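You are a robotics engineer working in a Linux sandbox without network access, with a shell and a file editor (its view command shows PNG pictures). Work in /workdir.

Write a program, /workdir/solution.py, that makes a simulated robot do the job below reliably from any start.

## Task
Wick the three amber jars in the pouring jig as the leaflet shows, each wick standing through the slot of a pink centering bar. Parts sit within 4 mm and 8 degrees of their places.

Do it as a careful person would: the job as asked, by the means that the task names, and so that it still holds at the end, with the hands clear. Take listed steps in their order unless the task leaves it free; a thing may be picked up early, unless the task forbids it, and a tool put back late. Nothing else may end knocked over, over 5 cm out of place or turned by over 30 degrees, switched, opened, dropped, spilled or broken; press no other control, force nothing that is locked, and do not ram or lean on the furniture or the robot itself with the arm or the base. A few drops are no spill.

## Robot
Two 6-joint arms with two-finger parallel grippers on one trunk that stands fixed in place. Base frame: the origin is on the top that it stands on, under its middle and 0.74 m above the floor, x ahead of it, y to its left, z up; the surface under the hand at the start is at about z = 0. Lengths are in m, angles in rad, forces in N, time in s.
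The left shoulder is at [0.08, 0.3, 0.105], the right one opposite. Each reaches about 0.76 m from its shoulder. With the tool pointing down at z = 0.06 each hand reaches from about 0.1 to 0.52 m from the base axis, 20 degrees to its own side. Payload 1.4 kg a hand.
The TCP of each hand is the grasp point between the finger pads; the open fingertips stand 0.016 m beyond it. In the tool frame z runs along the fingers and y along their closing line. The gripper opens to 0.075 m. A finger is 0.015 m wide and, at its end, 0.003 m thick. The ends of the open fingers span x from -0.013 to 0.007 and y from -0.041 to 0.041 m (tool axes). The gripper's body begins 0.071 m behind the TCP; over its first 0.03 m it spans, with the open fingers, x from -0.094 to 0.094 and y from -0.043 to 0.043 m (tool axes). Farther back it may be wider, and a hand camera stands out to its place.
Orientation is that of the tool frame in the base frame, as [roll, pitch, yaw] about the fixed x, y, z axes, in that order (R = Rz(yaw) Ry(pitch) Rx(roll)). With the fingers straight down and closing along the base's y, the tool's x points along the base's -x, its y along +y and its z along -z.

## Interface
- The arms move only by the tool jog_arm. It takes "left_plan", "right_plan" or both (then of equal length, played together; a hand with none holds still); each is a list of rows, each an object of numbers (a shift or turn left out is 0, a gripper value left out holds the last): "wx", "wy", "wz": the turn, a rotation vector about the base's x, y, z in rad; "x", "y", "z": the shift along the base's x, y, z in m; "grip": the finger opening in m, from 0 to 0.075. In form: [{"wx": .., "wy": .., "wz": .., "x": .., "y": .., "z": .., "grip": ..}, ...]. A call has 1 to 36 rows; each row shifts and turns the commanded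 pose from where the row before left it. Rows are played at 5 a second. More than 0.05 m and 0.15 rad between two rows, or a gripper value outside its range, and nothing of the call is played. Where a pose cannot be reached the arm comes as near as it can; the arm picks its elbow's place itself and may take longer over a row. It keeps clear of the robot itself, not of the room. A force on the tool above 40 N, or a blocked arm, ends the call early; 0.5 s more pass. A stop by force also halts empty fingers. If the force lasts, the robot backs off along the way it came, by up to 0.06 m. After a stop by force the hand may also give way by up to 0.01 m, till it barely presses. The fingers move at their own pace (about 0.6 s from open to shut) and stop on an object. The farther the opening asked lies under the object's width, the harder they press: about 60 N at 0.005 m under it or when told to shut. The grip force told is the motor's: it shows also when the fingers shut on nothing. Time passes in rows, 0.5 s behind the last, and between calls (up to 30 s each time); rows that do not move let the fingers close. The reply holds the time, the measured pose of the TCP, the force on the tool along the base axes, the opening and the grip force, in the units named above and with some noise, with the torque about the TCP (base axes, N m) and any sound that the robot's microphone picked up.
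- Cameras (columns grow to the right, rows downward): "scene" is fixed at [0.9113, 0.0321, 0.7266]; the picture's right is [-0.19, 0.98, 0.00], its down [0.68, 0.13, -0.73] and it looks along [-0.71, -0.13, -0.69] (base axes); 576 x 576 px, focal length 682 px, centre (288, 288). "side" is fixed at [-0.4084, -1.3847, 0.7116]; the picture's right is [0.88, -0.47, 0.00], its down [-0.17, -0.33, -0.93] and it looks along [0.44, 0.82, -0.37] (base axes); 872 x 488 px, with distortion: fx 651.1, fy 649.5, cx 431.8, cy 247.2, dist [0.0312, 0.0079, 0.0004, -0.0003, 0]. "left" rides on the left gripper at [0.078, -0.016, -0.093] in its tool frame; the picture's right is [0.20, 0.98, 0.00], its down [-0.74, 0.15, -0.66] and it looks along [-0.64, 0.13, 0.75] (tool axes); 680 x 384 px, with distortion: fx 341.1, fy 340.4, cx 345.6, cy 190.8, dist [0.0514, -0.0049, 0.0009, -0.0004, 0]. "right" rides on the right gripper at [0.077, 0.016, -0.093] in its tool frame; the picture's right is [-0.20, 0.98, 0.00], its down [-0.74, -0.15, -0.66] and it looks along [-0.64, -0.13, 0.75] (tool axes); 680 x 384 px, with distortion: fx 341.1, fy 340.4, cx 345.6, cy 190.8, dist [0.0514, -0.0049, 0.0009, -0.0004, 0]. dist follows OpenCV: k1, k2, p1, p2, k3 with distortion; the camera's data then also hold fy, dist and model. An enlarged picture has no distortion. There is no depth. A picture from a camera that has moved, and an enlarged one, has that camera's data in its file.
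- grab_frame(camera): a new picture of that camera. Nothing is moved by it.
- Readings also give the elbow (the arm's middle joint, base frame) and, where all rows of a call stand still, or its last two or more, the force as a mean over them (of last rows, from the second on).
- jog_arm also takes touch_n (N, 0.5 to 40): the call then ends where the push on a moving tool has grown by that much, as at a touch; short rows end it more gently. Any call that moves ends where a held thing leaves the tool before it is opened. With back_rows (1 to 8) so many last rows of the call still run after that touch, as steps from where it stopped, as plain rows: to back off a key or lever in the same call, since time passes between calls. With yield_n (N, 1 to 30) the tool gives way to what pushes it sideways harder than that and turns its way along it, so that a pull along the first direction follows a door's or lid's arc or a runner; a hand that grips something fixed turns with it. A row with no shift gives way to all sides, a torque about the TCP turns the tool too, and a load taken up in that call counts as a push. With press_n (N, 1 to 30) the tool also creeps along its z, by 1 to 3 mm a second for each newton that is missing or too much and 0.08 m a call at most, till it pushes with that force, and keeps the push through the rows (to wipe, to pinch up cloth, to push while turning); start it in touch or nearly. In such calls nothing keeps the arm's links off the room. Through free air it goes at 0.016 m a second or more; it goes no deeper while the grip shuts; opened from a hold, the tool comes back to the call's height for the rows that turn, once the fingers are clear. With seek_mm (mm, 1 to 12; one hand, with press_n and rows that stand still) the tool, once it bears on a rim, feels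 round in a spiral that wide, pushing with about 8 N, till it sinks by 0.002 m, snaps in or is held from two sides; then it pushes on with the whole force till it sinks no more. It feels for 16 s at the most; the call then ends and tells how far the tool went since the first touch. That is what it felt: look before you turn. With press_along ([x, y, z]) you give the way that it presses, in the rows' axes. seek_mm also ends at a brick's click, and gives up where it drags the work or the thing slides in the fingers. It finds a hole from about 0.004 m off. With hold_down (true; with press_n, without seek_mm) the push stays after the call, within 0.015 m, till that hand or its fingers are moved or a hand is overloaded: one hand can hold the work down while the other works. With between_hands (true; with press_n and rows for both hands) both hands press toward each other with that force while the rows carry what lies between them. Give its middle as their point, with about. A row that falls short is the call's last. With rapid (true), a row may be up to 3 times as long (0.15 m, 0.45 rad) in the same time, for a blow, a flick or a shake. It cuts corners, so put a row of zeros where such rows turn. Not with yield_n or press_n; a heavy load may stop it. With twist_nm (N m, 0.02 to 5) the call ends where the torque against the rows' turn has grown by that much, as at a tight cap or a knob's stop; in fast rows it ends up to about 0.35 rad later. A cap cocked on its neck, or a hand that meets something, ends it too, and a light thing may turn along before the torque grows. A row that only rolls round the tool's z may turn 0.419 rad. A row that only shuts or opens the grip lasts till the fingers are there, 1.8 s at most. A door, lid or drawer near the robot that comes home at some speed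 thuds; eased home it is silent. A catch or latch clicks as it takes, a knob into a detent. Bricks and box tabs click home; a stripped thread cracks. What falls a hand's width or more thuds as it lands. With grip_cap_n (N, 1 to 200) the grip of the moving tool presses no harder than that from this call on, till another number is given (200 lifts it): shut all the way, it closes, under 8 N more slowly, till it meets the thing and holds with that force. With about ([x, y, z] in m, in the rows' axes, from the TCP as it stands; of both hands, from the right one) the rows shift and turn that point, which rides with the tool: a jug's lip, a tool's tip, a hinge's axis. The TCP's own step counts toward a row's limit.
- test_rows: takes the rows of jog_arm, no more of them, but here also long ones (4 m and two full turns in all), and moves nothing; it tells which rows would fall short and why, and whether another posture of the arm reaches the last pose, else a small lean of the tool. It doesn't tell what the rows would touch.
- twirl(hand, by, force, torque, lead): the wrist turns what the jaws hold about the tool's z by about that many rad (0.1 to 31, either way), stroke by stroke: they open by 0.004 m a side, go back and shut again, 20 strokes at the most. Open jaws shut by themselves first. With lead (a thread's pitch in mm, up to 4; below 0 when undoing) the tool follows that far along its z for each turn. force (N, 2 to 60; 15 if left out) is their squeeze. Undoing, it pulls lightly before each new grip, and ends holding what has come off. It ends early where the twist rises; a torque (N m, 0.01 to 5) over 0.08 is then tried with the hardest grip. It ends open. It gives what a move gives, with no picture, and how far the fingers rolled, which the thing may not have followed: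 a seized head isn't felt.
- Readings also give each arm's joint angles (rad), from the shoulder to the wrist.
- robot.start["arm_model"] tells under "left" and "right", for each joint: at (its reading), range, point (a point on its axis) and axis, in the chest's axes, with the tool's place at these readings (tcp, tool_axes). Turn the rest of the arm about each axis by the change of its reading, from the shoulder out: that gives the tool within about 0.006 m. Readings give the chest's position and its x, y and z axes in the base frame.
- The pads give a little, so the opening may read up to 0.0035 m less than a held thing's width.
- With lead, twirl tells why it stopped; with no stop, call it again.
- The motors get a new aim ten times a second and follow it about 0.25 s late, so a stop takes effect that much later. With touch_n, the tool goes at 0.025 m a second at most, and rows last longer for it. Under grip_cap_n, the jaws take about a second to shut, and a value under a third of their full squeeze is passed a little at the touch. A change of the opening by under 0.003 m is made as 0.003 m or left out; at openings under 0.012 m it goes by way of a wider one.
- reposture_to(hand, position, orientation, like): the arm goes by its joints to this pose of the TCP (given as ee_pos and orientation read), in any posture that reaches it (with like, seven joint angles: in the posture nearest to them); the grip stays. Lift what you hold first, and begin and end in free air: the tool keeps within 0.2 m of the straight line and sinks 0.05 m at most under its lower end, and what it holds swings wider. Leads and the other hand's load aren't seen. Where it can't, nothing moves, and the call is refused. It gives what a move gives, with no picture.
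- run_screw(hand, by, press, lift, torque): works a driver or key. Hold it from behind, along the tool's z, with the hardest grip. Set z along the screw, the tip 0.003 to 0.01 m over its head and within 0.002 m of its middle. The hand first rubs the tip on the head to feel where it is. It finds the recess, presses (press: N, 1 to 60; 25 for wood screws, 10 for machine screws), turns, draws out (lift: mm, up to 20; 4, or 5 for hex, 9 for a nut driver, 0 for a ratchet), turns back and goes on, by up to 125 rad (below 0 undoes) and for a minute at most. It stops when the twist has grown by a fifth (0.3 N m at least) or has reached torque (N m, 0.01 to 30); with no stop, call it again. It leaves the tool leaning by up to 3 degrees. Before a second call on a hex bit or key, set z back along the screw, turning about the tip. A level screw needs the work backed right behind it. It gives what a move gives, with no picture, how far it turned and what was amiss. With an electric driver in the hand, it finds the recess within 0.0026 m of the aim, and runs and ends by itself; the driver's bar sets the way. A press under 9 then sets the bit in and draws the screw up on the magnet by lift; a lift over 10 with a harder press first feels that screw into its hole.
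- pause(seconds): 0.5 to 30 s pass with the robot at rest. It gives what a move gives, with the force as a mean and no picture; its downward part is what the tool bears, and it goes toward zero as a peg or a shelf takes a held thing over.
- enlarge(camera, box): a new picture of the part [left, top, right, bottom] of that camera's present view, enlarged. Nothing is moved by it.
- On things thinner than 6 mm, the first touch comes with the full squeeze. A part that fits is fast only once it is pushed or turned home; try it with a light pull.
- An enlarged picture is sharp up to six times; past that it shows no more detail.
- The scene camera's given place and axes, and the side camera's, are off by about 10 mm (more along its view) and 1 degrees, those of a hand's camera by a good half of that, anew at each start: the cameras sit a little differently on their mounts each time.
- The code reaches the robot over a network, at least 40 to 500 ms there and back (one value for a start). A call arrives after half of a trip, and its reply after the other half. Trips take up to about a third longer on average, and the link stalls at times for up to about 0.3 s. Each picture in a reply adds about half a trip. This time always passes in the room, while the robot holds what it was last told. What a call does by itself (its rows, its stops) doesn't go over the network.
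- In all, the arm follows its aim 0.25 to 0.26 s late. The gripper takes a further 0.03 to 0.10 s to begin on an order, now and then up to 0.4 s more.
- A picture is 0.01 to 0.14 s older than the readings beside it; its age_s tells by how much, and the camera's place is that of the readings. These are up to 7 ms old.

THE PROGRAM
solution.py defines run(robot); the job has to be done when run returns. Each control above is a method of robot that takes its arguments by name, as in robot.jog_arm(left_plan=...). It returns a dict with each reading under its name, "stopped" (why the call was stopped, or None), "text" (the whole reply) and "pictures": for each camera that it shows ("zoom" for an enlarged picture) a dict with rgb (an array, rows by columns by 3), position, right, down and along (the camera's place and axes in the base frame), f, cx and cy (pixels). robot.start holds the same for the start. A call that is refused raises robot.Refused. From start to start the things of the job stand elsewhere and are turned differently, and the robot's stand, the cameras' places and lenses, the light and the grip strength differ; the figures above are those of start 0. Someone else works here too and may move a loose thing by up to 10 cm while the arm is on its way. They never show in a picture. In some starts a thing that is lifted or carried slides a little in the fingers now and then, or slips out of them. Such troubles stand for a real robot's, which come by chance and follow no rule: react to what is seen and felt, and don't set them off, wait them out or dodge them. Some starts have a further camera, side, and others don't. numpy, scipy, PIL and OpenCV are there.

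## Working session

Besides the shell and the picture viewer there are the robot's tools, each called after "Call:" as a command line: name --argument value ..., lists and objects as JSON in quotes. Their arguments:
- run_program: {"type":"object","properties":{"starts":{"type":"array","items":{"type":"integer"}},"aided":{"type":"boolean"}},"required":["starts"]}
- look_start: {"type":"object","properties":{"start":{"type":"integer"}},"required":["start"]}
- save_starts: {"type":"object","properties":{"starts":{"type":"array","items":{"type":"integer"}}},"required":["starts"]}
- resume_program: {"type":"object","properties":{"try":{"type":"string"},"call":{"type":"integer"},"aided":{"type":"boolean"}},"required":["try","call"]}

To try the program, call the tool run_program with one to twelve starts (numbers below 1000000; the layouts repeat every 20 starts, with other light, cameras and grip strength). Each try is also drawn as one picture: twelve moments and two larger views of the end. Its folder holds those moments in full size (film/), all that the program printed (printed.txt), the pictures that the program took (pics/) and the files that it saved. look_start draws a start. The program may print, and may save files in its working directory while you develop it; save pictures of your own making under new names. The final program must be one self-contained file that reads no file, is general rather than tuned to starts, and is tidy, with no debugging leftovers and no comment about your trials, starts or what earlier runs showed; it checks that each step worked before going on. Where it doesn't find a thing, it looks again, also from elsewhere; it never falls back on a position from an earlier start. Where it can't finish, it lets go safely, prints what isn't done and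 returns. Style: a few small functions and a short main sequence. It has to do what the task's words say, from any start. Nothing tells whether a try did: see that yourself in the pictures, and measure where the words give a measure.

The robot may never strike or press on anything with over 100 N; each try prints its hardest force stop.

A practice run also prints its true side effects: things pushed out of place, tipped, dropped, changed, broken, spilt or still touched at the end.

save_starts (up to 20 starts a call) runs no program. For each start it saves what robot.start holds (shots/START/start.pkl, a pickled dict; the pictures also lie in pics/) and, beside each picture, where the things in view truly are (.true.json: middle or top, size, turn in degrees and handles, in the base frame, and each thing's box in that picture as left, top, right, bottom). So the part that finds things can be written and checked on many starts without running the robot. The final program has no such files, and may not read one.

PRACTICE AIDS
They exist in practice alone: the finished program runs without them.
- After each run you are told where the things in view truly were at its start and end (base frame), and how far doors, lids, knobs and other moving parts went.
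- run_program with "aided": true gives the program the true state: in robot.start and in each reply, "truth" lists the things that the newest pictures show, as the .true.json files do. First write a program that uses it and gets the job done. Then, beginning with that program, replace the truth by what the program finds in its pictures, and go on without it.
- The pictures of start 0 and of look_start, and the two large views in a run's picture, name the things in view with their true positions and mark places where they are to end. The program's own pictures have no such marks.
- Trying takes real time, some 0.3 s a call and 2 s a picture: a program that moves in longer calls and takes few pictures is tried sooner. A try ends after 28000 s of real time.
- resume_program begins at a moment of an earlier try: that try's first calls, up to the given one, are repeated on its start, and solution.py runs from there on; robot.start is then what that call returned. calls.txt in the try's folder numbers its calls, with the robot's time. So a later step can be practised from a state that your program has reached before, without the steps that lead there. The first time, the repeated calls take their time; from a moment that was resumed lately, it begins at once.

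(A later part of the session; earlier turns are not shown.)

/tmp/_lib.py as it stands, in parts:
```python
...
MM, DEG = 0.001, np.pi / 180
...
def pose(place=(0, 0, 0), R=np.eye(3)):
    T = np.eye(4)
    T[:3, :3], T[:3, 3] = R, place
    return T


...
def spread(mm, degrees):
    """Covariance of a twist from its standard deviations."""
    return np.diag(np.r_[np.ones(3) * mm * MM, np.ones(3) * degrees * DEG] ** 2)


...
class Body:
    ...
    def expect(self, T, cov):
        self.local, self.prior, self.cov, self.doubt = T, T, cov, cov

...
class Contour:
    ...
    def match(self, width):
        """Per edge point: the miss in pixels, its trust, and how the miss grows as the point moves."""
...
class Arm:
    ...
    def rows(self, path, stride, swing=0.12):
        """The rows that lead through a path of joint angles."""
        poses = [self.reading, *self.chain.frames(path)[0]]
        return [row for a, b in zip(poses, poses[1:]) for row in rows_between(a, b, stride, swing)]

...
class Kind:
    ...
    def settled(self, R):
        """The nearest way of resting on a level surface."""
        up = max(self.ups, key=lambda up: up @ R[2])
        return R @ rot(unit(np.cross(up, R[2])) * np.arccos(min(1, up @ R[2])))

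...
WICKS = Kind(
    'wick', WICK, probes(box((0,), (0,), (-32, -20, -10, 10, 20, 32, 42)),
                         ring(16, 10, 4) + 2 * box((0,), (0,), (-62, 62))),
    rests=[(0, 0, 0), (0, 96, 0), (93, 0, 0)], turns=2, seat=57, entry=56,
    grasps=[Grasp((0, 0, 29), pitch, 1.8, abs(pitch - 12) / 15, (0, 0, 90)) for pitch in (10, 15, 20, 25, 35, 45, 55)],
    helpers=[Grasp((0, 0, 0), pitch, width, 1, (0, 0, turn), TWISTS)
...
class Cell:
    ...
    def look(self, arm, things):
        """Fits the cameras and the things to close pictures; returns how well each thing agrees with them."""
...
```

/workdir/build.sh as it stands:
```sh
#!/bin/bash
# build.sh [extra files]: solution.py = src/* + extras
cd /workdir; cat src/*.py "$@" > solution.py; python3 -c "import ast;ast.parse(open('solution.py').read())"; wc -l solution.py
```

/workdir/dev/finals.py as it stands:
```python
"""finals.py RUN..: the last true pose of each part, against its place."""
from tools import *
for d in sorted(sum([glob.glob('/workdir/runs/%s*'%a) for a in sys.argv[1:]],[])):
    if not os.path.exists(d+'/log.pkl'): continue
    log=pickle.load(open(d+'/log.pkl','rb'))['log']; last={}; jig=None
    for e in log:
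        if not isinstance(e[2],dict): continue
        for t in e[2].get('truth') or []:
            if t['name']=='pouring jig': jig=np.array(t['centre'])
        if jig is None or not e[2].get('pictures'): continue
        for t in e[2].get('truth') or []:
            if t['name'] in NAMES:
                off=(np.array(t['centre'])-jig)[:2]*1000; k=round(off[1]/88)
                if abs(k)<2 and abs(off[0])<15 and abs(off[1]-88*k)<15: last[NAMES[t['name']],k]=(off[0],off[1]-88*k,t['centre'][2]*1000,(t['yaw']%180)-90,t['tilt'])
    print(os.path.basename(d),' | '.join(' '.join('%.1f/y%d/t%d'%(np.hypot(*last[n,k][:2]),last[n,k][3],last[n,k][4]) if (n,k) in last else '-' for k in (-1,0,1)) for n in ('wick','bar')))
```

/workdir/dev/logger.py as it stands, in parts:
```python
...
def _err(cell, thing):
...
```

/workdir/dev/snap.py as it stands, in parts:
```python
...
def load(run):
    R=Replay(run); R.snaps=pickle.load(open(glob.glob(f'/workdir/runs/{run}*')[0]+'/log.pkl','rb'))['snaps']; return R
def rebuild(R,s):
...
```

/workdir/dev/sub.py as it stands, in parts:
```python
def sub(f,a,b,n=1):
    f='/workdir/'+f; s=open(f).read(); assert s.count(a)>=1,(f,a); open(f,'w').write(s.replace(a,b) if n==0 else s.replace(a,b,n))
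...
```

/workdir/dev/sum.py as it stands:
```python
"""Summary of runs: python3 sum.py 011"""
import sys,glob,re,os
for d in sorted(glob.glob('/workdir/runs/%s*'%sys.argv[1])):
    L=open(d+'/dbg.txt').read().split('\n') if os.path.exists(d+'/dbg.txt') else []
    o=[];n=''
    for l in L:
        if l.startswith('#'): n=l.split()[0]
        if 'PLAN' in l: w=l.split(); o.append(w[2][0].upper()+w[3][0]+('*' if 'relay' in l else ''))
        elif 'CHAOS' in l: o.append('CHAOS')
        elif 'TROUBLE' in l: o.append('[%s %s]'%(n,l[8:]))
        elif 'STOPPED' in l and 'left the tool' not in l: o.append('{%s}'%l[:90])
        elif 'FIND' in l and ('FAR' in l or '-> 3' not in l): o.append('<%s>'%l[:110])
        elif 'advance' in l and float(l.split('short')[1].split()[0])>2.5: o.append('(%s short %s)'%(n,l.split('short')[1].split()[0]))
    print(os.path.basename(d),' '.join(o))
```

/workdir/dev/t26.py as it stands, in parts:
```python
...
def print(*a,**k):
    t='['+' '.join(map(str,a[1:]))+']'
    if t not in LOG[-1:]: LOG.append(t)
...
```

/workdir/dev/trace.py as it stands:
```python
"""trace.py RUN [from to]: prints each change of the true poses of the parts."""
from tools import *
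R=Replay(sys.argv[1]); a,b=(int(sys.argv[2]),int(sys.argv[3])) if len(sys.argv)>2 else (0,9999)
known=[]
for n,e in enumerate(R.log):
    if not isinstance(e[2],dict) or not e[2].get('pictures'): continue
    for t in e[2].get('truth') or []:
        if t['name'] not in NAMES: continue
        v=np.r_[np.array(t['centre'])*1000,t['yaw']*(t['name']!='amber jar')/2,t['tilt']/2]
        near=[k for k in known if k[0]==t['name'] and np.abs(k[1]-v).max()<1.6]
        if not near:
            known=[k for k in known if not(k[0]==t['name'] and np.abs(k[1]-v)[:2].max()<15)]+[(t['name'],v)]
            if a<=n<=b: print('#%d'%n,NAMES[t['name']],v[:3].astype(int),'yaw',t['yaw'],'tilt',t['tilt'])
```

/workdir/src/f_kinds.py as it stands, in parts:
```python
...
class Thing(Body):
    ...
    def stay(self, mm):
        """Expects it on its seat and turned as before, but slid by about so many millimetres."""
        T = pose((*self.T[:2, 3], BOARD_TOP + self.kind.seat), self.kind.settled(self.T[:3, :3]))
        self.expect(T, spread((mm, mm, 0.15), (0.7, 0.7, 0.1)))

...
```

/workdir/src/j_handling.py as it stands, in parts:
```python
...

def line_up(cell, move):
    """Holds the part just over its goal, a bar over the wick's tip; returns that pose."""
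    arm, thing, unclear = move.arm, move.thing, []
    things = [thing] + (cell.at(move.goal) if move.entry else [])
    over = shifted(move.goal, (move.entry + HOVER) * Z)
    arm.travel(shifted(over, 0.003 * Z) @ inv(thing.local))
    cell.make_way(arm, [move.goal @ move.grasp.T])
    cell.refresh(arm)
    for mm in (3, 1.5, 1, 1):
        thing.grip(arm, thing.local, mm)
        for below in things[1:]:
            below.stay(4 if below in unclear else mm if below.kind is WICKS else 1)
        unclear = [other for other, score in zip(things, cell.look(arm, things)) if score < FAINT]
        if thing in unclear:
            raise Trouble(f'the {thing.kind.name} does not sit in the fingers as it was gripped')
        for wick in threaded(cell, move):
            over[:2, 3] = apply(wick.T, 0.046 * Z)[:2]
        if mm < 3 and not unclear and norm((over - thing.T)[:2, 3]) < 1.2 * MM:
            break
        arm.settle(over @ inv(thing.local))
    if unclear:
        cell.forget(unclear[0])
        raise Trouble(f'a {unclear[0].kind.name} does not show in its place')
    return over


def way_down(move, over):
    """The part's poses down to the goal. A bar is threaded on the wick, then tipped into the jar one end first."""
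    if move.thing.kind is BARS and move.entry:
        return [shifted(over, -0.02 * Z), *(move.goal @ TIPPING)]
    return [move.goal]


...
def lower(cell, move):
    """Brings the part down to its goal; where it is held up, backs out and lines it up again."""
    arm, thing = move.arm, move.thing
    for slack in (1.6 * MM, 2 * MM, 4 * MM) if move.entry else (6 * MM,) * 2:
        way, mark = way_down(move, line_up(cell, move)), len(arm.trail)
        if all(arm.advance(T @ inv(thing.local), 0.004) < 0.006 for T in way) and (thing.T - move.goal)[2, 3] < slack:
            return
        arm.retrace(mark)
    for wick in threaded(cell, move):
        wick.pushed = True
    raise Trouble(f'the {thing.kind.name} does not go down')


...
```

View /workdir/view/a.png

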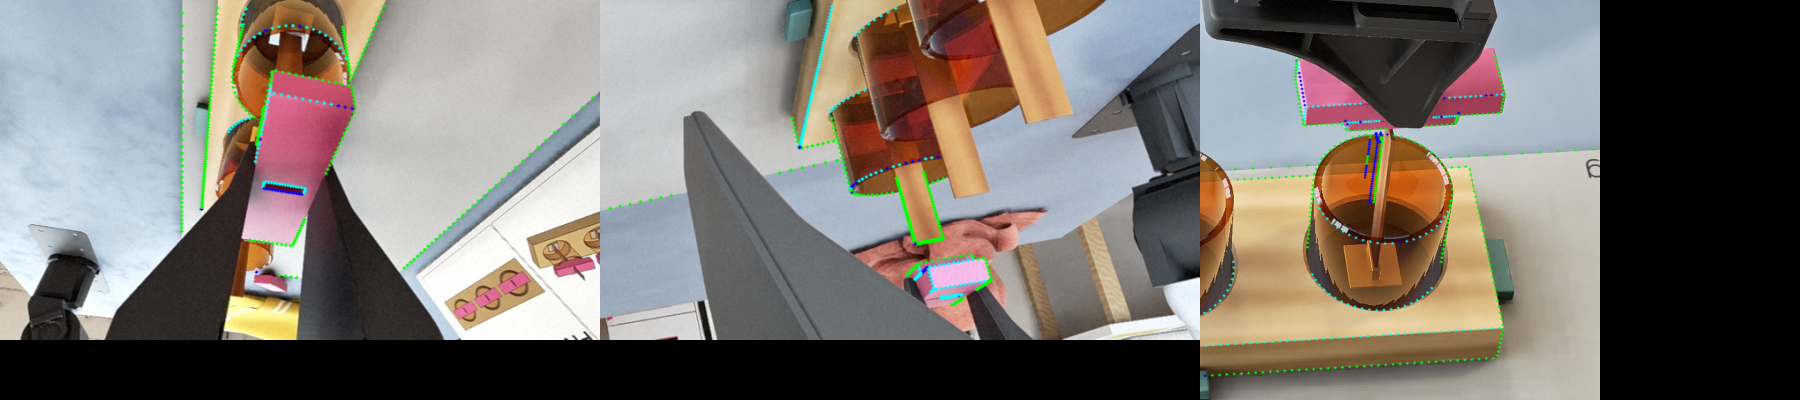

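```bash
cd /workdir/dev; cat > t52.py <<'EOF'
"""t52.py RUN..: wick's tip against the bar at the last look before a bar goes on, for several priors"""
from snap import *
import snap, re, collections
snap.ECHO=False; os.chdir('/tmp'); rows=collections.defaultdict(list)
V=eval(os.environ['V'])
def err(c,t):
    m=re.match(r'err\((\S+) (\S+) (\S+) y(\S+) t(\d+)/(\d+)',snap._err(c,t)); return m and (np.array([float(x) for x in m.groups()[:2]]),int(m.group(6)))
for run in sum([sorted(os.path.basename(d) for d in glob.glob('/workdir/runs/%s*'%a)) for a in sys.argv[1:]],[]):
    R=load(run); seqs=[]; last=None
    for s in R.snaps:
        f=[s['things'][i] for i in s['focus']]
        if s['what']=='look' and len(f)==3 and f[0]['kind']==2 and f[0]['held']:
            if last!='in': seqs.append((last=='retry',[]))
            seqs[-1][1].append(s); last='in'
        else: last='retry' if last=='in' and s['what']=='refresh' else None
    for retry,seq in seqs:
        if retry: continue
        for v in V:
            W=None
            for k,s in enumerate(seq):
                c,arm,things=rebuild(R,s); w=[t for t in things if t.kind is WICKS][0]
                T=(w.local if W is None else W).copy(); T[:3,:3]=WICKS.settled(T[:3,:3]); T[2,3]=0.069
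                w.expect(T,spread((v[0],v[0],v[1]),(v[2],v[2],0.1)))
                if len(v)>3: 
                    old=snap.seek; snap.seek=lambda b,*a:None if b is w else old(b,*a)
                c.look(arm,things); W=w.local
                if len(v)>3: snap.seek=old
            a,b=err(c,w),err(c,things[0])
            if a and b and a[1]==0:
                J=np.array([[0,1],[-1,0]])@c.jig.T[:2,:2].T
                rows[v].append(np.r_[a[0]+J@w.T[:2,2]*46-b[0]])
for v,r in rows.items():
    r=np.array(r); print(v,len(r),'rms',np.sqrt((r**2).mean(0)),'worst x',np.sort(abs(r[:,0]))[-4:],'worst y',np.sort(abs(r[:,1]))[-7:])
EOF
export OMP_NUM_THREADS=1; time (V='[(1,0.7,0.7),(0.5,0.7,0.3),(0.5,0.3,0.3)]' python3 t52.py 034 033 031 & V='[(0.25,0.7,0.1),(1,0.7,0.1),(0.5,0.7,0.1,0)]' python3 t52.py 034 033 031; wait)
```

```text
(0.25, 0.7, 0.1) 83 rms [0.52 0.6 ] worst x [0.99 1.   1.   1.01] worst y [0.99 1.09 1.11 1.11 1.4  1.4  2.03]
(1, 0.7, 0.1) 83 rms [0.5  0.66] worst x [0.99 1.   1.01 1.02] worst y [1.1  1.2  1.3  1.3  1.4  2.09 2.11]
(0.5, 0.7, 0.1, 0) 83 rms [0.51 0.62] worst x [0.9  0.99 1.   1.02] worst y [1.   1.11 1.3  1.3  1.51 1.8  2.02]
(1, 0.7, 0.7) 83 rms [0.5  0.67] worst x [0.94 1.02 1.11 1.18] worst y [1.17 1.26 1.29 1.39 1.52 2.03 2.14]
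(0.5, 0.7, 0.3) 83 rms [0.5  0.62] worst x [0.89 0.92 1.   1.1 ] worst y [0.96 1.04 1.31 1.43 1.47 1.87 2.07]
(0.5, 0.3, 0.3) 83 rms [0.51 0.62] worst x [0.96 1.   1.02 1.1 ] worst y [0.96 0.96 1.01 1.31 1.41 1.75 2.05]
real	4m49.907s
user	9m17.639s
sys	0m11.453s
```

```bash
cd /workdir; python3 - <<'EOF'
import sys; sys.path.insert(0,'dev')
from sub import sub
sub('src/f_kinds.py',"spread((mm, mm, 0.15), (0.7, 0.7, 0.1))","spread((mm, mm, 0.3), (0.3, 0.3, 0.1))")
sub('src/j_handling.py',"below.stay(4 if below in unclear else mm if below.kind is WICKS else 1)","below.stay(4 if below in unclear else slid)")
sub('src/j_handling.py',"""def line_up(cell, move):
    \"\"\"Holds the part just over its goal, a bar over the wick's tip; returns that pose.\"\"\"""","""def line_up(cell, move, slid):
    \"\"\"Holds the part just over its goal, a bar over the tip of a wick that may have slid (mm); returns that pose.\"\"\"""")
sub('src/j_handling.py',"""    for slack in (1.6 * MM, 2 * MM, 4 * MM) if move.entry else (6 * MM,) * 2:
        way, mark = way_down(move, line_up(cell, move)), len(arm.trail)
""","""    for slack, slid in zip((1.6 * MM, 2 * MM, 4 * MM) if move.entry else (6 * MM,) * 2, (0.4, 1.5, 2)):
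        way, mark = way_down(move, line_up(cell, move, slid)), len(arm.trail)
""")
EOF
awk 'length>120' src/*.py; grep -h "advance short" runs/034*/dbg.txt | wc -l; cat dev/slips.py | head -20; for r in 030 031 032 033 034; do python3 dev/sum.py $r; done | grep -o "([^)]*)" | wc -l
```

```text
388
"""Real slips in runs: where the hand was, and how the thing came to lie."""
from tools import *
for d in sorted(sum((glob.glob('/workdir/runs/%s*'%a) for a in sys.argv[1:]),[])):
    if not os.path.exists(d+'/log.pkl') or not os.path.exists(d+'/dbg.txt'): continue
    log=pickle.load(open(d+'/log.pkl','rb'))['log']; L=open(d+'/dbg.txt').read().split('\n')
    for i,l in enumerate(L):
        if 'slipped' not in l or any('CHAOS' in x for x in L[i-3:i]): continue
        kind=l.split()[2]; n=int([x for x in L[i:] if x.startswith('#')][0].split()[0][1:]); n=max(k for k in range(n) if log[k][0]=='jog_arm' and (log[k][2]['stopped'] or k<n-6))
        side=list(log[n][1])[0][:-5]; p=np.array(log[n][2][side+'_ee_pos']); ts={}
        for e in log[n:n+14]:
            for t in e[2].get('truth') or []:
                if NAMES.get(t['name'])==kind: ts[np.linalg.norm(np.array(t['centre'])[:2]-p[:2])]=t
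        t=ts[min(ts)] if ts else None
        print(d[-11:],kind,'#%d'%n,len(log[n][1][side+'_plan']),'rows; hand',(p*1000).round(),'->',t and (t['centre'],t['tilt']),(log[n][2]['stopped'] or '')[:40])
37
```

```bash
cd /workdir; ./build.sh dev/logger.py dev/recorder.py
```

```text
1836 solution.py
```

Call:
run_program --starts '[240,241,242,248,254,255,256,257]' --aided true

```text
start 240: the program ran to its end; ended at 848 s after 637 calls; force stops 0; side effects: none; picture: runs/035_start240/film.png
truly, at the start (base frame, m): amber jar middle [0.291, 0.152, 0.042], turned -158.0 degrees; wooden wick middle [0.395, -0.035, 0.058], turned -82.0 degrees; centering bar middle [0.224, -0.346, 0.012], turned -9.0 degrees; amber jar middle [0.385, 0.13, 0.042], turned -90.0 degrees; wooden wick middle [0.395, -0.095, 0.058], turned -100.0 degrees; centering bar middle [0.331, -0.295, 0.02], turned -88.0 degrees; amber jar middle [0.405, 0.04, 0.042], turned -90.0 degrees; wooden wick middle [0.395, -0.155, 0.058], turned -87.0 degrees; centering bar middle [0.462, -0.291, 0.02], turned -27.0 degrees; yellow tea towel middle [0.363, -0.492, 0.008], its own corners [[0.211, -0.447, 0.001], [0.213, -0.578, 0.001], [0.258, -0.537, 0.006], [0.424, -0.384, 0.001]], 35% lying open; wicking board middle [0.355, -0.07, 0.01], turned -90.0 degrees; pouring jig middle [0.28, -0.07, 0.023], turned -90.0 degrees; leaflet middle [0.636, -0.065, 0.133], turned -91.0 degrees
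truly, at the end (base frame, m): amber jar middle [0.28, -0.071, 0.048], turned -178.0 degrees; wooden wick middle [0.28, 0.018, 0.069], turned -89.0 degrees; centering bar middle [0.281, 0.017, 0.081], turned 90.0 degrees; amber jar middle [0.28, 0.017, 0.048], turned -123.0 degrees; wooden wick middle [0.28, -0.157, 0.069], turned -90.0 degrees; centering bar middle [0.281, -0.071, 0.081], turned -90.0 degrees; amber jar middle [0.281, -0.159, 0.048], turned -111.0 degrees; wooden wick middle [0.28, -0.07, 0.069], turned -90.0 degrees; centering bar middle [0.28, -0.158, 0.081], turned 90.0 degrees; yellow tea towel middle [0.363, -0.492, 0.008], its own corners [[0.211, -0.447, 0.001], [0.213, -0.578, 0.001], [0.258, -0.537, 0.006], [0.424, -0.384, 0.001]], 35% lying open; wicking board middle [0.355, -0.07, 0.01], turned -90.0 degrees; pouring jig middle [0.28, -0.07, 0.023], turned -90.0 degrees; leaflet middle [0.636, -0.065, 0.133], turned -91.0 degrees
All jars are in place.
All wicks are in place.
All bars are in place.
cpu 124 s, calls 637, pictures 220

start 241: the program ran to its end; ended at 815 s after 753 calls; force stops 0; side effects: none; picture: runs/035_start241/film.png
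truly, at the start (base frame, m): amber jar middle [0.313, 0.177, 0.042], turned 3.0 degrees; wooden wick middle [0.395, -0.035, 0.058], turned -82.0 degrees; centering bar middle [0.19, -0.126, 0.011], turned -145.0 degrees; amber jar middle [0.449, 0.036, 0.042], turned -156.0 degrees; wooden wick middle [0.395, -0.095, 0.058], turned -100.0 degrees; centering bar middle [0.193, -0.331, 0.012], turned -43.0 degrees; amber jar middle [0.471, -0.124, 0.042], turned -139.0 degrees; wooden wick middle [0.395, -0.155, 0.058], turned -87.0 degrees; centering bar middle [0.44, -0.224, 0.02], turned -2.0 degrees; yellow tea towel middle [0.363, -0.492, 0.008], its own corners [[0.211, -0.447, 0.001], [0.213, -0.578, 0.001], [0.258, -0.537, 0.006], [0.424, -0.384, 0.001]], 35% lying open; wicking board middle [0.355, -0.07, 0.01], turned -90.0 degrees; pouring jig middle [0.28, -0.07, 0.023], turned -90.0 degrees; leaflet middle [0.63, -0.086, 0.133], turned -92.0 degrees; orange t-shirt middle [0.131, 0.628, 0.032], its own corners (two of the hem, then the upper outer ends) [[0.135, 0.549, 0.001], [0.127, 0.621, 0.001], [0.229, 0.677, 0.001], [0.054, 0.573, 0.001]], the middle of its top edge [0.153, 0.712, 0.005], 20% lying open
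truly, at the end (base frame, m): amber jar middle [0.28, 0.017, 0.048], turned -30.0 degrees; wooden wick middle [0.28, 0.018, 0.069], turned -89.0 degrees; centering bar middle [0.28, -0.071, 0.081], turned -90.0 degrees; amber jar middle [0.28, -0.071, 0.048], turned -151.0 degrees; wooden wick middle [0.28, -0.159, 0.069], turned -88.0 degrees; centering bar middle [0.281, 0.017, 0.081], turned 90.0 degrees; amber jar middle [0.28, -0.159, 0.048], turned -115.0 degrees; wooden wick middle [0.281, -0.07, 0.069], turned -90.0 degrees; centering bar middle [0.28, -0.159, 0.081], turned 91.0 degrees; yellow tea towel middle [0.363, -0.492, 0.008], its own corners [[0.211, -0.447, 0.001], [0.213, -0.578, 0.001], [0.258, -0.537, 0.006], [0.424, -0.384, 0.001]], 35% lying open; wicking board middle [0.355, -0.07, 0.01], turned -90.0 degrees; leaflet middle [0.63, -0.086, 0.133], turned -92.0 degrees; pouring jig middle [0.28, -0.07, 0.023], turned -90.0 degrees
All jars are in place.
All wicks are in place.
All bars are in place.
cpu 119 s, calls 753, pictures 222

start 242: the program ran to its end; ended at 696 s after 641 calls; force stops 0; side effects: none; picture: runs/035_start242/film.png
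truly, at the start (base frame, m): amber jar middle [0.285, 0.18, 0.042], turned -90.0 degrees; wooden wick middle [0.395, 0.015, 0.058], turned -82.0 degrees; centering bar middle [0.252, -0.304, 0.008], turned 0.0 degrees; amber jar middle [0.391, 0.121, 0.042], turned 41.0 degrees; wooden wick middle [0.395, -0.045, 0.058], turned -100.0 degrees; centering bar middle [0.242, -0.223, 0.02], turned 106.0 degrees; amber jar middle [0.476, 0.134, 0.042], turned -1.0 degrees; wooden wick middle [0.395, -0.105, 0.058], turned -87.0 degrees; centering bar middle [0.478, -0.242, 0.02], turned 62.0 degrees; yellow tea towel middle [0.363, -0.442, 0.008], its own corners [[0.211, -0.397, 0.001], [0.213, -0.528, 0.001], [0.258, -0.487, 0.006], [0.424, -0.334, 0.001]], 35% lying open; wicking board middle [0.355, -0.02, 0.01], turned -90.0 degrees; pouring jig middle [0.28, -0.02, 0.023], turned -90.0 degrees; leaflet middle [0.628, -0.031, 0.133], turned -89.0 degrees
truly, at the end (base frame, m): amber jar middle [0.28, -0.021, 0.048], turned -122.0 degrees; wooden wick middle [0.28, 0.068, 0.069], turned -90.0 degrees; centering bar middle [0.28, -0.109, 0.081], turned 90.0 degrees; amber jar middle [0.28, 0.067, 0.048], turned 29.0 degrees; wooden wick middle [0.281, -0.02, 0.069], turned -91.0 degrees; centering bar middle [0.28, -0.021, 0.081], turned 90.0 degrees; amber jar middle [0.28, -0.109, 0.048], turned -47.0 degrees; wooden wick middle [0.281, -0.108, 0.069], turned -90.0 degrees; centering bar middle [0.28, 0.067, 0.081], turned 90.0 degrees; yellow tea towel middle [0.363, -0.442, 0.008], its own corners [[0.211, -0.397, 0.001], [0.213, -0.528, 0.001], [0.258, -0.487, 0.006], [0.424, -0.334, 0.001]], 35% lying open; wicking board middle [0.355, -0.02, 0.01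], turned -90.0 degrees; leaflet middle [0.628, -0.031, 0.133], turned -89.0 degrees; pouring jig middle [0.28, -0.02, 0.023], turned -90.0 degrees
Trouble: a jar is not where it was
All jars are in place.
All wicks are in place.
All bars are in place.
cpu 112 s, calls 641, pictures 220

start 248: the program ran to its end; ended at 1016 s after 876 calls; force stops 0; side effects: none; picture: runs/035_start248/film.png
truly, at the start (base frame, m): amber jar middle [0.295, 0.144, 0.039], turned 82.0 degrees; wooden wick middle [0.345, -0.085, 0.058], turned -82.0 degrees; centering bar middle [0.29, -0.367, 0.02], turned -50.0 degrees; amber jar middle [0.384, 0.023, 0.042], turned -34.0 degrees; wooden wick middle [0.345, -0.145, 0.058], turned -100.0 degrees; centering bar middle [0.137, -0.312, 0.012], turned 85.0 degrees; amber jar middle [0.417, -0.215, 0.042], turned -26.0 degrees; wooden wick middle [0.345, -0.205, 0.058], turned -87.0 degrees; centering bar middle [0.373, -0.359, 0.02], turned 52.0 degrees; wicking board middle [0.305, -0.12, 0.01], turned -90.0 degrees; pouring jig middle [0.23, -0.12, 0.023], turned -90.0 degrees; leaflet middle [0.584, -0.081, 0.133], turned -90.0 degrees; yellow tea towel middle [0.313, -0.542, 0.008], its own corners [[0.161, -0.497, 0.001], [0.163, -0.628, 0.001], [0.208, -0.587, 0.006], [0.374, -0.434, 0.001]], 35% lying open; orange t-shirt middle [0.081, 0.578, 0.032], its own corners (two of the hem, then the upper outer ends) [[0.085, 0.499, 0.001], [0.077, 0.571, 0.001], [0.179, 0.627, 0.001], [0.004, 0.523, 0.001]], the middle of its top edge [0.103, 0.662, 0.005], 20% lying open
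truly, at the end (base frame, m): amber jar middle [0.23, -0.033, 0.048], turned 51.0 degrees; wooden wick middle [0.23, -0.208, 0.069], turned -90.0 degrees; centering bar middle [0.23, -0.033, 0.081], turned 90.0 degrees; amber jar middle [0.23, -0.209, 0.048], turned -42.0 degrees; wooden wick middle [0.23, -0.12, 0.069], turned -90.0 degrees; centering bar middle [0.231, -0.209, 0.081], turned -90.0 degrees; amber jar middle [0.23, -0.121, 0.048], turned 2.0 degrees; wooden wick middle [0.23, -0.032, 0.069], turned -90.0 degrees; centering bar middle [0.23, -0.121, 0.081], turned 90.0 degrees; yellow tea towel middle [0.313, -0.542, 0.008], its own corners [[0.161, -0.497, 0.001], [0.163, -0.628, 0.001], [0.208, -0.587, 0.006], [0.374, -0.434, 0.001]], 35% lying open; leaflet middle [0.584, -0.081, 0.133], turned -90.0 degrees; wicking board middle [0.305, -0.12, 0.01], turned -90.0 degrees; pouring jig middle [0.23, -0.12, 0.023], turned -90.0 degrees
All jars are in place.
All wicks are in place.
All bars are in place.
cpu 131 s, calls 876, pictures 220

start 254: the program ran to its end; ended at 798 s after 652 calls; force stops 0; side effects: none; picture: runs/035_start254/film.png
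truly, at the start (base frame, m): amber jar middle [0.293, 0.206, 0.036], turned 11.0 degrees; wooden wick middle [0.395, -0.035, 0.058], turned -82.0 degrees; centering bar middle [0.334, -0.283, 0.02], turned -174.0 degrees; amber jar middle [0.378, 0.216, 0.03], turned 42.0 degrees; wooden wick middle [0.395, -0.095, 0.058], turned -100.0 degrees; centering bar middle [0.218, -0.334, 0.015], turned 52.0 degrees; amber jar middle [0.41, 0.096, 0.042], turned 28.0 degrees; wooden wick middle [0.395, -0.155, 0.058], turned -87.0 degrees; centering bar middle [0.454, -0.047, 0.02], turned 105.0 degrees; yellow tea towel middle [0.363, -0.492, 0.008], its own corners [[0.211, -0.447, 0.001], [0.213, -0.578, 0.001], [0.258, -0.537, 0.006], [0.424, -0.384, 0.001]], 35% lying open; wicking board middle [0.355, -0.07, 0.01], turned -90.0 degrees; pouring jig middle [0.28, -0.07, 0.023], turned -90.0 degrees; leaflet middle [0.624, -0.052, 0.133], turned -90.0 degrees; orange t-shirt middle [0.131, 0.628, 0.032], its own corners (two of the hem, then the upper outer ends) [[0.135, 0.549, 0.001], [0.127, 0.621, 0.001], [0.229, 0.677, 0.001], [0.054, 0.573, 0.001]], the middle of its top edge [0.153, 0.712, 0.005], 20% lying open
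truly, at the end (base frame, m): amber jar middle [0.28, -0.071, 0.048], turned -23.0 degrees; wooden wick middle [0.281, 0.018, 0.069], turned -90.0 degrees; centering bar middle [0.28, -0.071, 0.081], turned -90.0 degrees; amber jar middle [0.28, 0.019, 0.048], turned 10.0 degrees; wooden wick middle [0.281, -0.07, 0.069], turned -90.0 degrees; centering bar middle [0.281, -0.159, 0.081], turned -90.0 degrees; amber jar middle [0.28, -0.159, 0.048], turned -5.0 degrees; wooden wick middle [0.281, -0.158, 0.069], turned -90.0 degrees; centering bar middle [0.28, 0.019, 0.081], turned 90.0 degrees; yellow tea towel middle [0.363, -0.492, 0.008], its own corners [[0.211, -0.447, 0.001], [0.213, -0.578, 0.001], [0.258, -0.537, 0.006], [0.424, -0.384, 0.001]], 35% lying open; leaflet middle [0.624, -0.052, 0.133], turned -90.0 degrees; wicking board middle [0.355, -0.07, 0.01], turned -90.0 degrees; pouring jig middle [0.28, -0.07, 0.023], turned -90.0 degrees
All jars are in place.
All wicks are in place.
All bars are in place.
cpu 110 s, calls 652, pictures 235

start 255: the program ran to its end; ended at 698 s after 619 calls; force stops 0; side effects: none; picture: runs/035_start255/film.png
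truly, at the start (base frame, m): amber jar middle [0.319, 0.211, 0.035], turned 107.0 degrees; wooden wick middle [0.395, -0.035, 0.058], turned -82.0 degrees; centering bar middle [0.182, -0.187, 0.008], turned 124.0 degrees; amber jar middle [0.385, 0.13, 0.042], turned -90.0 degrees; wooden wick middle [0.395, -0.095, 0.058], turned -100.0 degrees; centering bar middle [0.224, -0.283, 0.02], turned -39.0 degrees; amber jar middle [0.405, -0.222, 0.042], turned -90.0 degrees; wooden wick middle [0.395, -0.155, 0.058], turned -87.0 degrees; centering bar middle [0.464, -0.122, 0.02], turned -121.0 degrees; yellow tea towel middle [0.363, -0.492, 0.008], its own corners [[0.211, -0.447, 0.001], [0.213, -0.578, 0.001], [0.258, -0.537, 0.006], [0.424, -0.384, 0.001]], 35% lying open; wicking board middle [0.355, -0.07, 0.01], turned -90.0 degrees; pouring jig middle [0.28, -0.07, 0.023], turned -90.0 degrees; leaflet middle [0.618, -0.084, 0.133], turned -92.0 degrees; orange t-shirt middle [0.131, 0.628, 0.032], its own corners (two of the hem, then the upper outer ends) [[0.135, 0.549, 0.001], [0.127, 0.621, 0.001], [0.229, 0.677, 0.001], [0.054, 0.573, 0.001]], the middle of its top edge [0.153, 0.712, 0.005], 20% lying open
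truly, at the end (base frame, m): amber jar middle [0.28, -0.07, 0.048], turned 58.0 degrees; wooden wick middle [0.28, 0.019, 0.069], turned -90.0 degrees; centering bar middle [0.28, -0.071, 0.081], turned 90.0 degrees; amber jar middle [0.28, 0.017, 0.048], turned -114.0 degrees; wooden wick middle [0.28, -0.069, 0.069], turned -90.0 degrees; centering bar middle [0.28, -0.159, 0.081], turned 90.0 degrees; amber jar middle [0.28, -0.159, 0.048], turned -22.0 degrees; wooden wick middle [0.281, -0.158, 0.069], turned -90.0 degrees; centering bar middle [0.28, 0.018, 0.081], turned -90.0 degrees; yellow tea towel middle [0.363, -0.492, 0.008], its own corners [[0.211, -0.447, 0.001], [0.213, -0.578, 0.001], [0.258, -0.537, 0.006], [0.424, -0.384, 0.001]], 35% lying open; wicking board middle [0.355, -0.07, 0.01], turned -90.0 degrees; leaflet middle [0.618, -0.084, 0.133], turned -92.0 degrees; pouring jig middle [0.28, -0.07, 0.023], turned -90.0 degrees
All jars are in place.
All wicks are in place.
All bars are in place.
cpu 103 s, calls 619, pictures 199

start 256: the program ran to its end; ended at 906 s after 952 calls; force stops 0; side effects: none; picture: runs/035_start256/film.png
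truly, at the start (base frame, m): amber jar middle [0.323, 0.215, 0.042], turned 95.0 degrees; wooden wick middle [0.395, 0.065, 0.058], turned -82.0 degrees; centering bar middle [0.313, -0.249, 0.008], turned -17.0 degrees; amber jar middle [0.351, 0.316, 0.03], turned -93.0 degrees; wooden wick middle [0.395, 0.005, 0.058], turned -100.0 degrees; centering bar middle [0.194, -0.216, 0.008], turned -83.0 degrees; amber jar middle [0.446, 0.154, 0.042], turned 150.0 degrees; wooden wick middle [0.395, -0.055, 0.058], turned -87.0 degrees; centering bar middle [0.456, -0.155, 0.02], turned 77.0 degrees; yellow tea towel middle [0.363, -0.392, 0.008], its own corners [[0.211, -0.347, 0.001], [0.213, -0.478, 0.001], [0.258, -0.437, 0.006], [0.424, -0.284, 0.001]], 35% lying open; wicking board middle [0.355, 0.03, 0.01], turned -90.0 degrees; pouring jig middle [0.28, 0.03, 0.023], turned -90.0 degrees; leaflet middle [0.618, 0.049, 0.133], turned -89.0 degrees
truly, at the end (base frame, m): amber jar middle [0.28, 0.119, 0.048], turned 61.0 degrees; wooden wick middle [0.279, 0.118, 0.069], turned -91.0 degrees; centering bar middle [0.28, 0.119, 0.081], turned 90.0 degrees; amber jar middle [0.28, -0.059, 0.048], turned -148.0 degrees; wooden wick middle [0.28, 0.03, 0.069], turned -90.0 degrees; centering bar middle [0.28, -0.059, 0.081], turned -90.0 degrees; amber jar middle [0.28, 0.029, 0.048], turned 115.0 degrees; wooden wick middle [0.28, -0.058, 0.069], turned -89.0 degrees; centering bar middle [0.281, 0.029, 0.081], turned 90.0 degrees; yellow tea towel middle [0.363, -0.392, 0.008], its own corners [[0.211, -0.347, 0.001], [0.213, -0.478, 0.001], [0.258, -0.437, 0.006], [0.424, -0.284, 0.001]], 35% lying open; leaflet middle [0.618, 0.049, 0.133], turned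 -89.0 degrees; wicking board middle [0.355, 0.03, 0.01], turned -90.0 degrees; pouring jig middle [0.28, 0.03, 0.023], turned -90.0 degrees
All jars are in place.
All wicks are in place.
All bars are in place.
cpu 126 s, calls 952, pictures 296

start 257: the program ran to its end; ended at 771 s after 681 calls; force stops 0; side effects: none; picture: runs/035_start257/film.png
truly, at the start (base frame, m): amber jar middle [0.326, 0.328, 0.03], turned -133.0 degrees; wooden wick middle [0.395, 0.065, 0.058], turned -82.0 degrees; centering bar middle [0.196, -0.218, 0.015], turned 167.0 degrees; amber jar middle [0.424, 0.2, 0.042], turned -13.0 degrees; wooden wick middle [0.395, 0.005, 0.058], turned -100.0 degrees; centering bar middle [0.19, -0.155, 0.011], turned 164.0 degrees; amber jar middle [0.476, 0.02, 0.042], turned 62.0 degrees; wooden wick middle [0.395, -0.055, 0.058], turned -87.0 degrees; centering bar middle [0.372, -0.217, 0.02], turned 42.0 degrees; yellow tea towel middle [0.363, -0.392, 0.008], its own corners [[0.211, -0.347, 0.001], [0.213, -0.478, 0.001], [0.258, -0.437, 0.006], [0.424, -0.284, 0.001]], 35% lying open; wicking board middle [0.355, 0.03, 0.01], turned -90.0 degrees; pouring jig middle [0.28, 0.03, 0.023], turned -90.0 degrees; leaflet middle [0.625, 0.03, 0.133], turned -90.0 degrees
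truly, at the end (base frame, m): amber jar middle [0.28, 0.029, 0.048], turned 166.0 degrees; wooden wick middle [0.28, 0.118, 0.069], turned -91.0 degrees; centering bar middle [0.28, -0.059, 0.081], turned -90.0 degrees; amber jar middle [0.28, 0.119, 0.048], turned -41.0 degrees; wooden wick middle [0.28, 0.029, 0.069], turned -90.0 degrees; centering bar middle [0.28, 0.119, 0.081], turned 89.0 degrees; amber jar middle [0.28, -0.059, 0.048], turned 4.0 degrees; wooden wick middle [0.28, -0.058, 0.069], turned -90.0 degrees; centering bar middle [0.28, 0.029, 0.081], turned 90.0 degrees; yellow tea towel middle [0.363, -0.392, 0.008], its own corners [[0.211, -0.347, 0.001], [0.213, -0.478, 0.001], [0.258, -0.437, 0.006], [0.424, -0.284, 0.001]], 35% lying open; wicking board middle [0.355, 0.03, 0.01], turned -90.0 degrees; leaflet middle [0.625, 0.03, 0.133], turned -90.0 degrees; pouring jig middle [0.28, 0.03, 0.023], turned -90.0 degrees
Trouble: a jar is not where it was
All jars are in place.
All wicks are in place.
All bars are in place.
cpu 115 s, calls 681, pictures 218
```

```bash
cd /workdir; cp -r src /tmp/src_035; python3 dev/sum.py 035; python3 dev/finals.py 035; grep -B4 -A8 TROUBLE runs/035_start242/dbg.txt runs/035_start257/dbg.txt | cut -d- -f2- | cut -c1-170; grep -A9 "PLAN.*bar" runs/035_start256/dbg.txt | grep -v "fix\|grip\|settle" | cut -c1-150 | grep PLAN
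```

```text
035_start240 Lj Lj Rj Rw Rw Rw Rb Rb Rb* Rb
035_start241 Lj Rj Rj Rw Rw Rw Rb (#396 short 2.8) (#398 short 3.2) Rb Rb* Rb
035_start242 Lj Lj Lj [#133 a jar is not where it was] Lj Rw Lw Rw Rb Rb Rb
035_start248 Rj Lj Rj Rw Rw Rw Rb Rb Rb* Rb
035_start254 Lj Lj Lj Rw Rw Rw Rb Rb (#495 short 3.1) Lb (#595 short 3.4)
035_start255 Rj Lj Lj Rw Rw Rw Rb Rb Rb
035_start256 Lj Lj Lj Lw Lw Rw Rb Lb* Lw Lb Rb Rb Rb
035_start257 Lj Lj Rj [#131 a jar is not where it was] Lj Lw Rw Lw Rb Lb Rb
035_start240 1.0/y0/t0 0.0/y0/t0 0.0/y1/t0 | 0.0/y0/t0 1.4/y0/t0 1.4/y0/t0
035_start241 1.0/y2/t0 1.0/y0/t2 0.0/y1/t1 | 1.0/y1/t0 1.0/y0/t0 1.4/y0/t0
035_start242 1.0/y0/t0 1.0/y-1/t1 0.0/y0/t1 | 1.0/y0/t0 1.0/y0/t0 1.0/y0/t0
035_start248 0.0/y0/t1 0.0/y0/t0 0.0/y0/t0 | 1.4/y0/t0 1.0/y0/t0 1.0/y0/t0
035_start254 1.0/y0/t0 1.0/y0/t1 1.0/y0/t2 | 1.4/y0/t0 1.0/y0/t0 1.0/y0/t0
035_start255 1.0/y0/t0 1.0/y0/t0 1.0/y0/t1 | 1.0/y0/t0 1.0/y0/t0 0.0/y0/t0
035_start256 0.0/y1/t1 0.0/y0/t0 1.0/y-1/t0 | 1.0/y0/t0 1.4/y0/t0 1.0/y0/t0
035_start257 0.0/y0/t0 1.0/y0/t0 0.0/y-1/t0 | 1.0/y0/t0 1.0/y0/t0 1.0/y-1/t0
#127 PLAN left jar [467. 137.  43.] -> [ 268. -103.   48.]  g1 cost 1.2
#127   grip 74.0 -> 75.1 [0.0 0.0 0.0|-0.0 -0.0 -0.0]
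#129   fix False [0.0 0.0 0.0|0.0 -0.0 0.0]
#133   look hand [0.0 0.0 0.0|0.0 -0.0 0.0] | jar 0.10 FAR(474 142 43) d[6.9 3.6 -0.1|0.3 -0.0 0.0]
runs/035_start242/dbg.txt:TROUBLE a jar is not where it was
#137   fix False [0.0 0.0 0.0|0.0 -0.0 0.0]
#138   fix True [-0.1 0.3 0.1|-0.1 -0.1 -0.0]
#139   grip 75.0 -> 75.1 [0.0 -0.0 0.0|0.0 0.0 0.0]
#140   fix True [0.2 -0.2 0.4|0.1 -0.1 0.1]
#144 FIND jar 2 -> 3 err(-0.1 0.5 0.7 t0/0 z42)
#144 PLAN left jar [445. 198.  43.] -> [ 268. -103.   48.]  g1 cost 1.1
#144   grip 74.0 -> 75.1 [-0.0 0.0 0.0|-0.0 0.0 0.0]
#146   fix False [0.0 0.0 0.0|-0.0 0.0 -0.0]
-
#125 PLAN right jar [484.  18.  42.] -> [287. -60.  48.]  g2 cost 1.5
#125   grip 74.0 -> 74.4 [-0.0 0.0 0.0|0.0 0.0 -0.0]
#127   fix False [0.0 0.0 -0.0|0.0 -0.0 0.0]
#131   look hand [0.0 0.0 -0.0|0.0 -0.0 0.0] | jar 0.07 FAR(471 18 41) d[-4.7 4.1 -0.3|-0.3 -0.1 0.0]
runs/035_start257/dbg.txt:TROUBLE a jar is not where it was
#135   fix True [-0.1 0.0 0.3|-0.0 -0.0 0.0]
#136   fix False [0.0 0.0 -0.0|0.0 -0.0 0.0]
#137   grip 75.0 -> 74.4 [0.0 0.0 0.0|0.0 -0.0 -0.0]
#138   fix True [-0.4 0.2 0.2|-0.1 0.1 -0.0]
#142 FIND jar 2 -> 3 err(-0.2 -0.4 1.4 t1/0 z42)
#142 PLAN left jar [457. 101.  43.] -> [287. -60.  48.]  g2 cost 1.5
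#142   grip 74.0 -> 74.9 [0.0 -0.0 0.0|0.0 -0.0 -0.0]
#144   fix False [0.0 0.0 -0.0|-0.0 -0.0 -0.0]
#386 PLAN right bar [ 325. -246.    8.] -> [293.  33.  81.]  g6 cost 3.3
#459 PLAN left bar [294.  33.  81.] -> [399. 232.  20.] relay g4 cost 2.1
#598 PLAN left bar [399. 233.  20.] -> [294. 121.  81.]  g4 cost 2.0
#700 PLAN right bar [ 468. -153.   20.] -> [293.  33.  81.]  g6 cost 3.5
#804 PLAN right bar [ 206. -212.    8.] -> [293. -55.  81.]  g5 cost 8.2
#878 PLAN right bar [294. -56.  84.] -> [293. -55.  81.]  g6 cost 1.2
```

```bash
cd /workdir; grep -B14 "#459 PLAN" runs/035_start256/dbg.txt | cut -c1-280; grep -B14 "#878 PLAN" runs/035_start256/dbg.txt | cut -c1-280; python3 dev/trace.py 035_start256 | grep -E "#4[0-9][0-9]|#8[0-9][0-9]"
```

```text
#414   look hand [0.1 0.5 -0.2|0.0 -0.1 0.0] | bar 0.72 err(0.1 -0.7 0.4 y0 t0/0 z133) held[-0.9 0.4 -1.9|-0.0 0.0 0.2] | jar 0.96 err(-0.3 -0.3 0.1 t0/0 z48) d[0.0 0.0 0.1|0.0 0.0 -0.0] | wick 0.73 err(0.5 -0.6 -0.3 y1 t0/0 z69) d[0.0 -0.0 -0.3|0.2 -0.1 -0.0]
#417 #422   settle [-0.0 -0.3 0.0|-0.1 -0.2 -0.0]
#422   look hand [-0.4 0.9 0.3|-0.1 0.0 -0.1] | bar 0.73 err(0.7 -0.8 -0.3 y0 t0/0 z132) held[-1.1 0.4 -1.5|0.0 0.0 0.1] | jar 0.96 err(-0.3 -0.3 0.0 t0/0 z48) d[0.0 -0.1 0.0|0.1 0.1 -0.0] | wick 0.73 err(0.4 -0.7 -0.3 y1 t0/0 z69) d[0.1 -0.0 -0.3|0.1 0.0 -0.0]
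#425 #430   advance short -0.7 [0.6 0.2 0.5|0.1 0.0 0.2]
#430 #436   advance short 0.2 [-0.2 -0.6 -0.1|0.0 0.3 -0.0]
#436 #438   advance short -0.1 [-0.2 1.3 0.1|-0.1 -0.1 -0.3]
#438 #441   advance short 0.3 [-0.4 0.0 -0.0|0.1 -0.2 -0.0]
#441 #444   advance short 1.7 [-5.1 -3.2 -0.7|0.6 -1.2 -0.3]
#444 #447   advance short 2.4 [-2.2 -1.3 -0.7|0.4 -0.6 -0.3]
#448   grip 35.0 -> 34.1 [8.5 3.6 5.1|-1.2 2.2 0.6]
#450   look hand [-0.3 1.0 0.3|-0.1 -0.1 -0.0] | bar 0.75 err(0.3 0.1 0.2 y-0 t0/0 z81) d[-1.8 1.1 -1.2|0.5 -0.1 -11.2]
#453   look hand [-0.1 -0.0 0.1|0.0 0.0 -0.0] | wick 0.83 err(0.2 -0.5 0.1 y1 t0/0 z69) d[0.5 -0.2 0.1|0.1 -0.1 -5.4]
#458   grip 75.0 -> 74.5 [-0.7 0.6 0.5|-0.1 -0.0 0.0]
#459   fix True [0.5 -0.5 0.1|0.2 0.0 -0.0]
#459 PLAN left bar [294.  33.  81.] -> [399. 232.  20.] relay g4 cost 2.1
#833   look hand [-0.2 -0.4 -0.2|-0.0 0.0 0.1] | bar 0.75 err(0.1 0.2 -0.5 y0 t0/0 z133) held[0.4 -1.8 2.1|-10.7 -0.2 0.6] | jar 0.97 err(-0.3 -0.3 -0.0 t0/0 z48) d[0.0 0.0 -0.0|0.0 0.0 -0.0] | wick 0.81 err(-0.0 -0.1 -0.4 y-0 t0/0 z69) d[0.1 -0.1 -0.4|0.1 -0.1 0.0]
#836 #841   settle [-0.0 -0.2 -0.6|-0.2 0.0 0.0]
#841   look hand [-0.4 0.8 -0.1|-0.0 -0.1 -0.1] | bar 0.75 err(0.1 -0.6 -0.5 y0 t0/1 z133) held[0.3 -1.7 2.3|-10.6 -0.3 0.5] | jar 0.98 err(-0.3 -0.4 -0.0 t0/0 z48) d[0.1 0.0 -0.0|0.0 0.1 -0.0] | wick 0.82 err(0.1 -0.2 -0.3 y-0 t0/0 z69) d[0.0 0.1 -0.3|0.0 -0.2 0.0]
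#844 #850   advance short -0.0 [0.6 -1.1 0.0|0.1 -0.1 -0.1]
#850 #856   advance short 0.2 [0.5 -0.2 -0.3|-0.1 0.1 0.1]
#856 #858   advance short -0.2 [0.3 -0.1 0.1|0.1 -0.0 0.1]
#858 #861   advance short 0.5 [-0.7 -0.2 -0.5|0.2 -0.5 -0.0]
#861 #864   advance short 1.5 [-1.3 -1.2 -1.4|0.3 -0.0 0.1]
#864 #866   advance short 2.2 [1.6 -0.9 -1.3|0.1 0.3 -0.0]
#867   grip 35.0 -> 34.7 [3.0 2.7 4.7|-0.5 0.6 -0.1]
#869   look hand [0.8 -0.7 0.3|0.1 0.1 0.1] | bar 0.79 err(-0.2 -0.2 -0.3 y-0 t5/6 z84) d[0.7 -0.1 1.6|-1.8 -5.0 0.7]
#872   look hand [0.0 -0.1 0.0|-0.0 -0.0 0.0] | wick 0.93 err(0.2 -0.0 -0.0 y-0 t0/1 z69) d[-1.0 -0.2 -0.0|-0.0 -0.3 0.7]
#877   grip 75.0 -> 74.6 [-0.0 -0.0 -0.1|0.0 -0.1 0.0]
#878   fix True [-0.4 -0.2 0.3|-0.0 -0.0 -0.1]
#878 PLAN right bar [294. -56.  84.] -> [293. -55.  81.]  g6 cost 1.2
#405 bar [278  28 137] yaw 89.0 tilt 0
#414 bar [279  31 133] yaw 90.0 tilt 0
#450 bar [280  30  81] yaw 79.0 tilt 0
#450 wick [280  31  69] yaw -96.0 tilt 0
#480 bar [386 229  32] yaw 156.0 tilt 1
#488 bar [385 230  29] yaw 156.0 tilt 0
#497 bar [384 230  20] yaw 156.0 tilt 0
#824 bar [281 -59 132] yaw -89.0 tilt 11
#833 bar [280 -58 133] yaw -90.0 tilt 0
#869 bar [281 -59  84] yaw -89.0 tilt 6
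```

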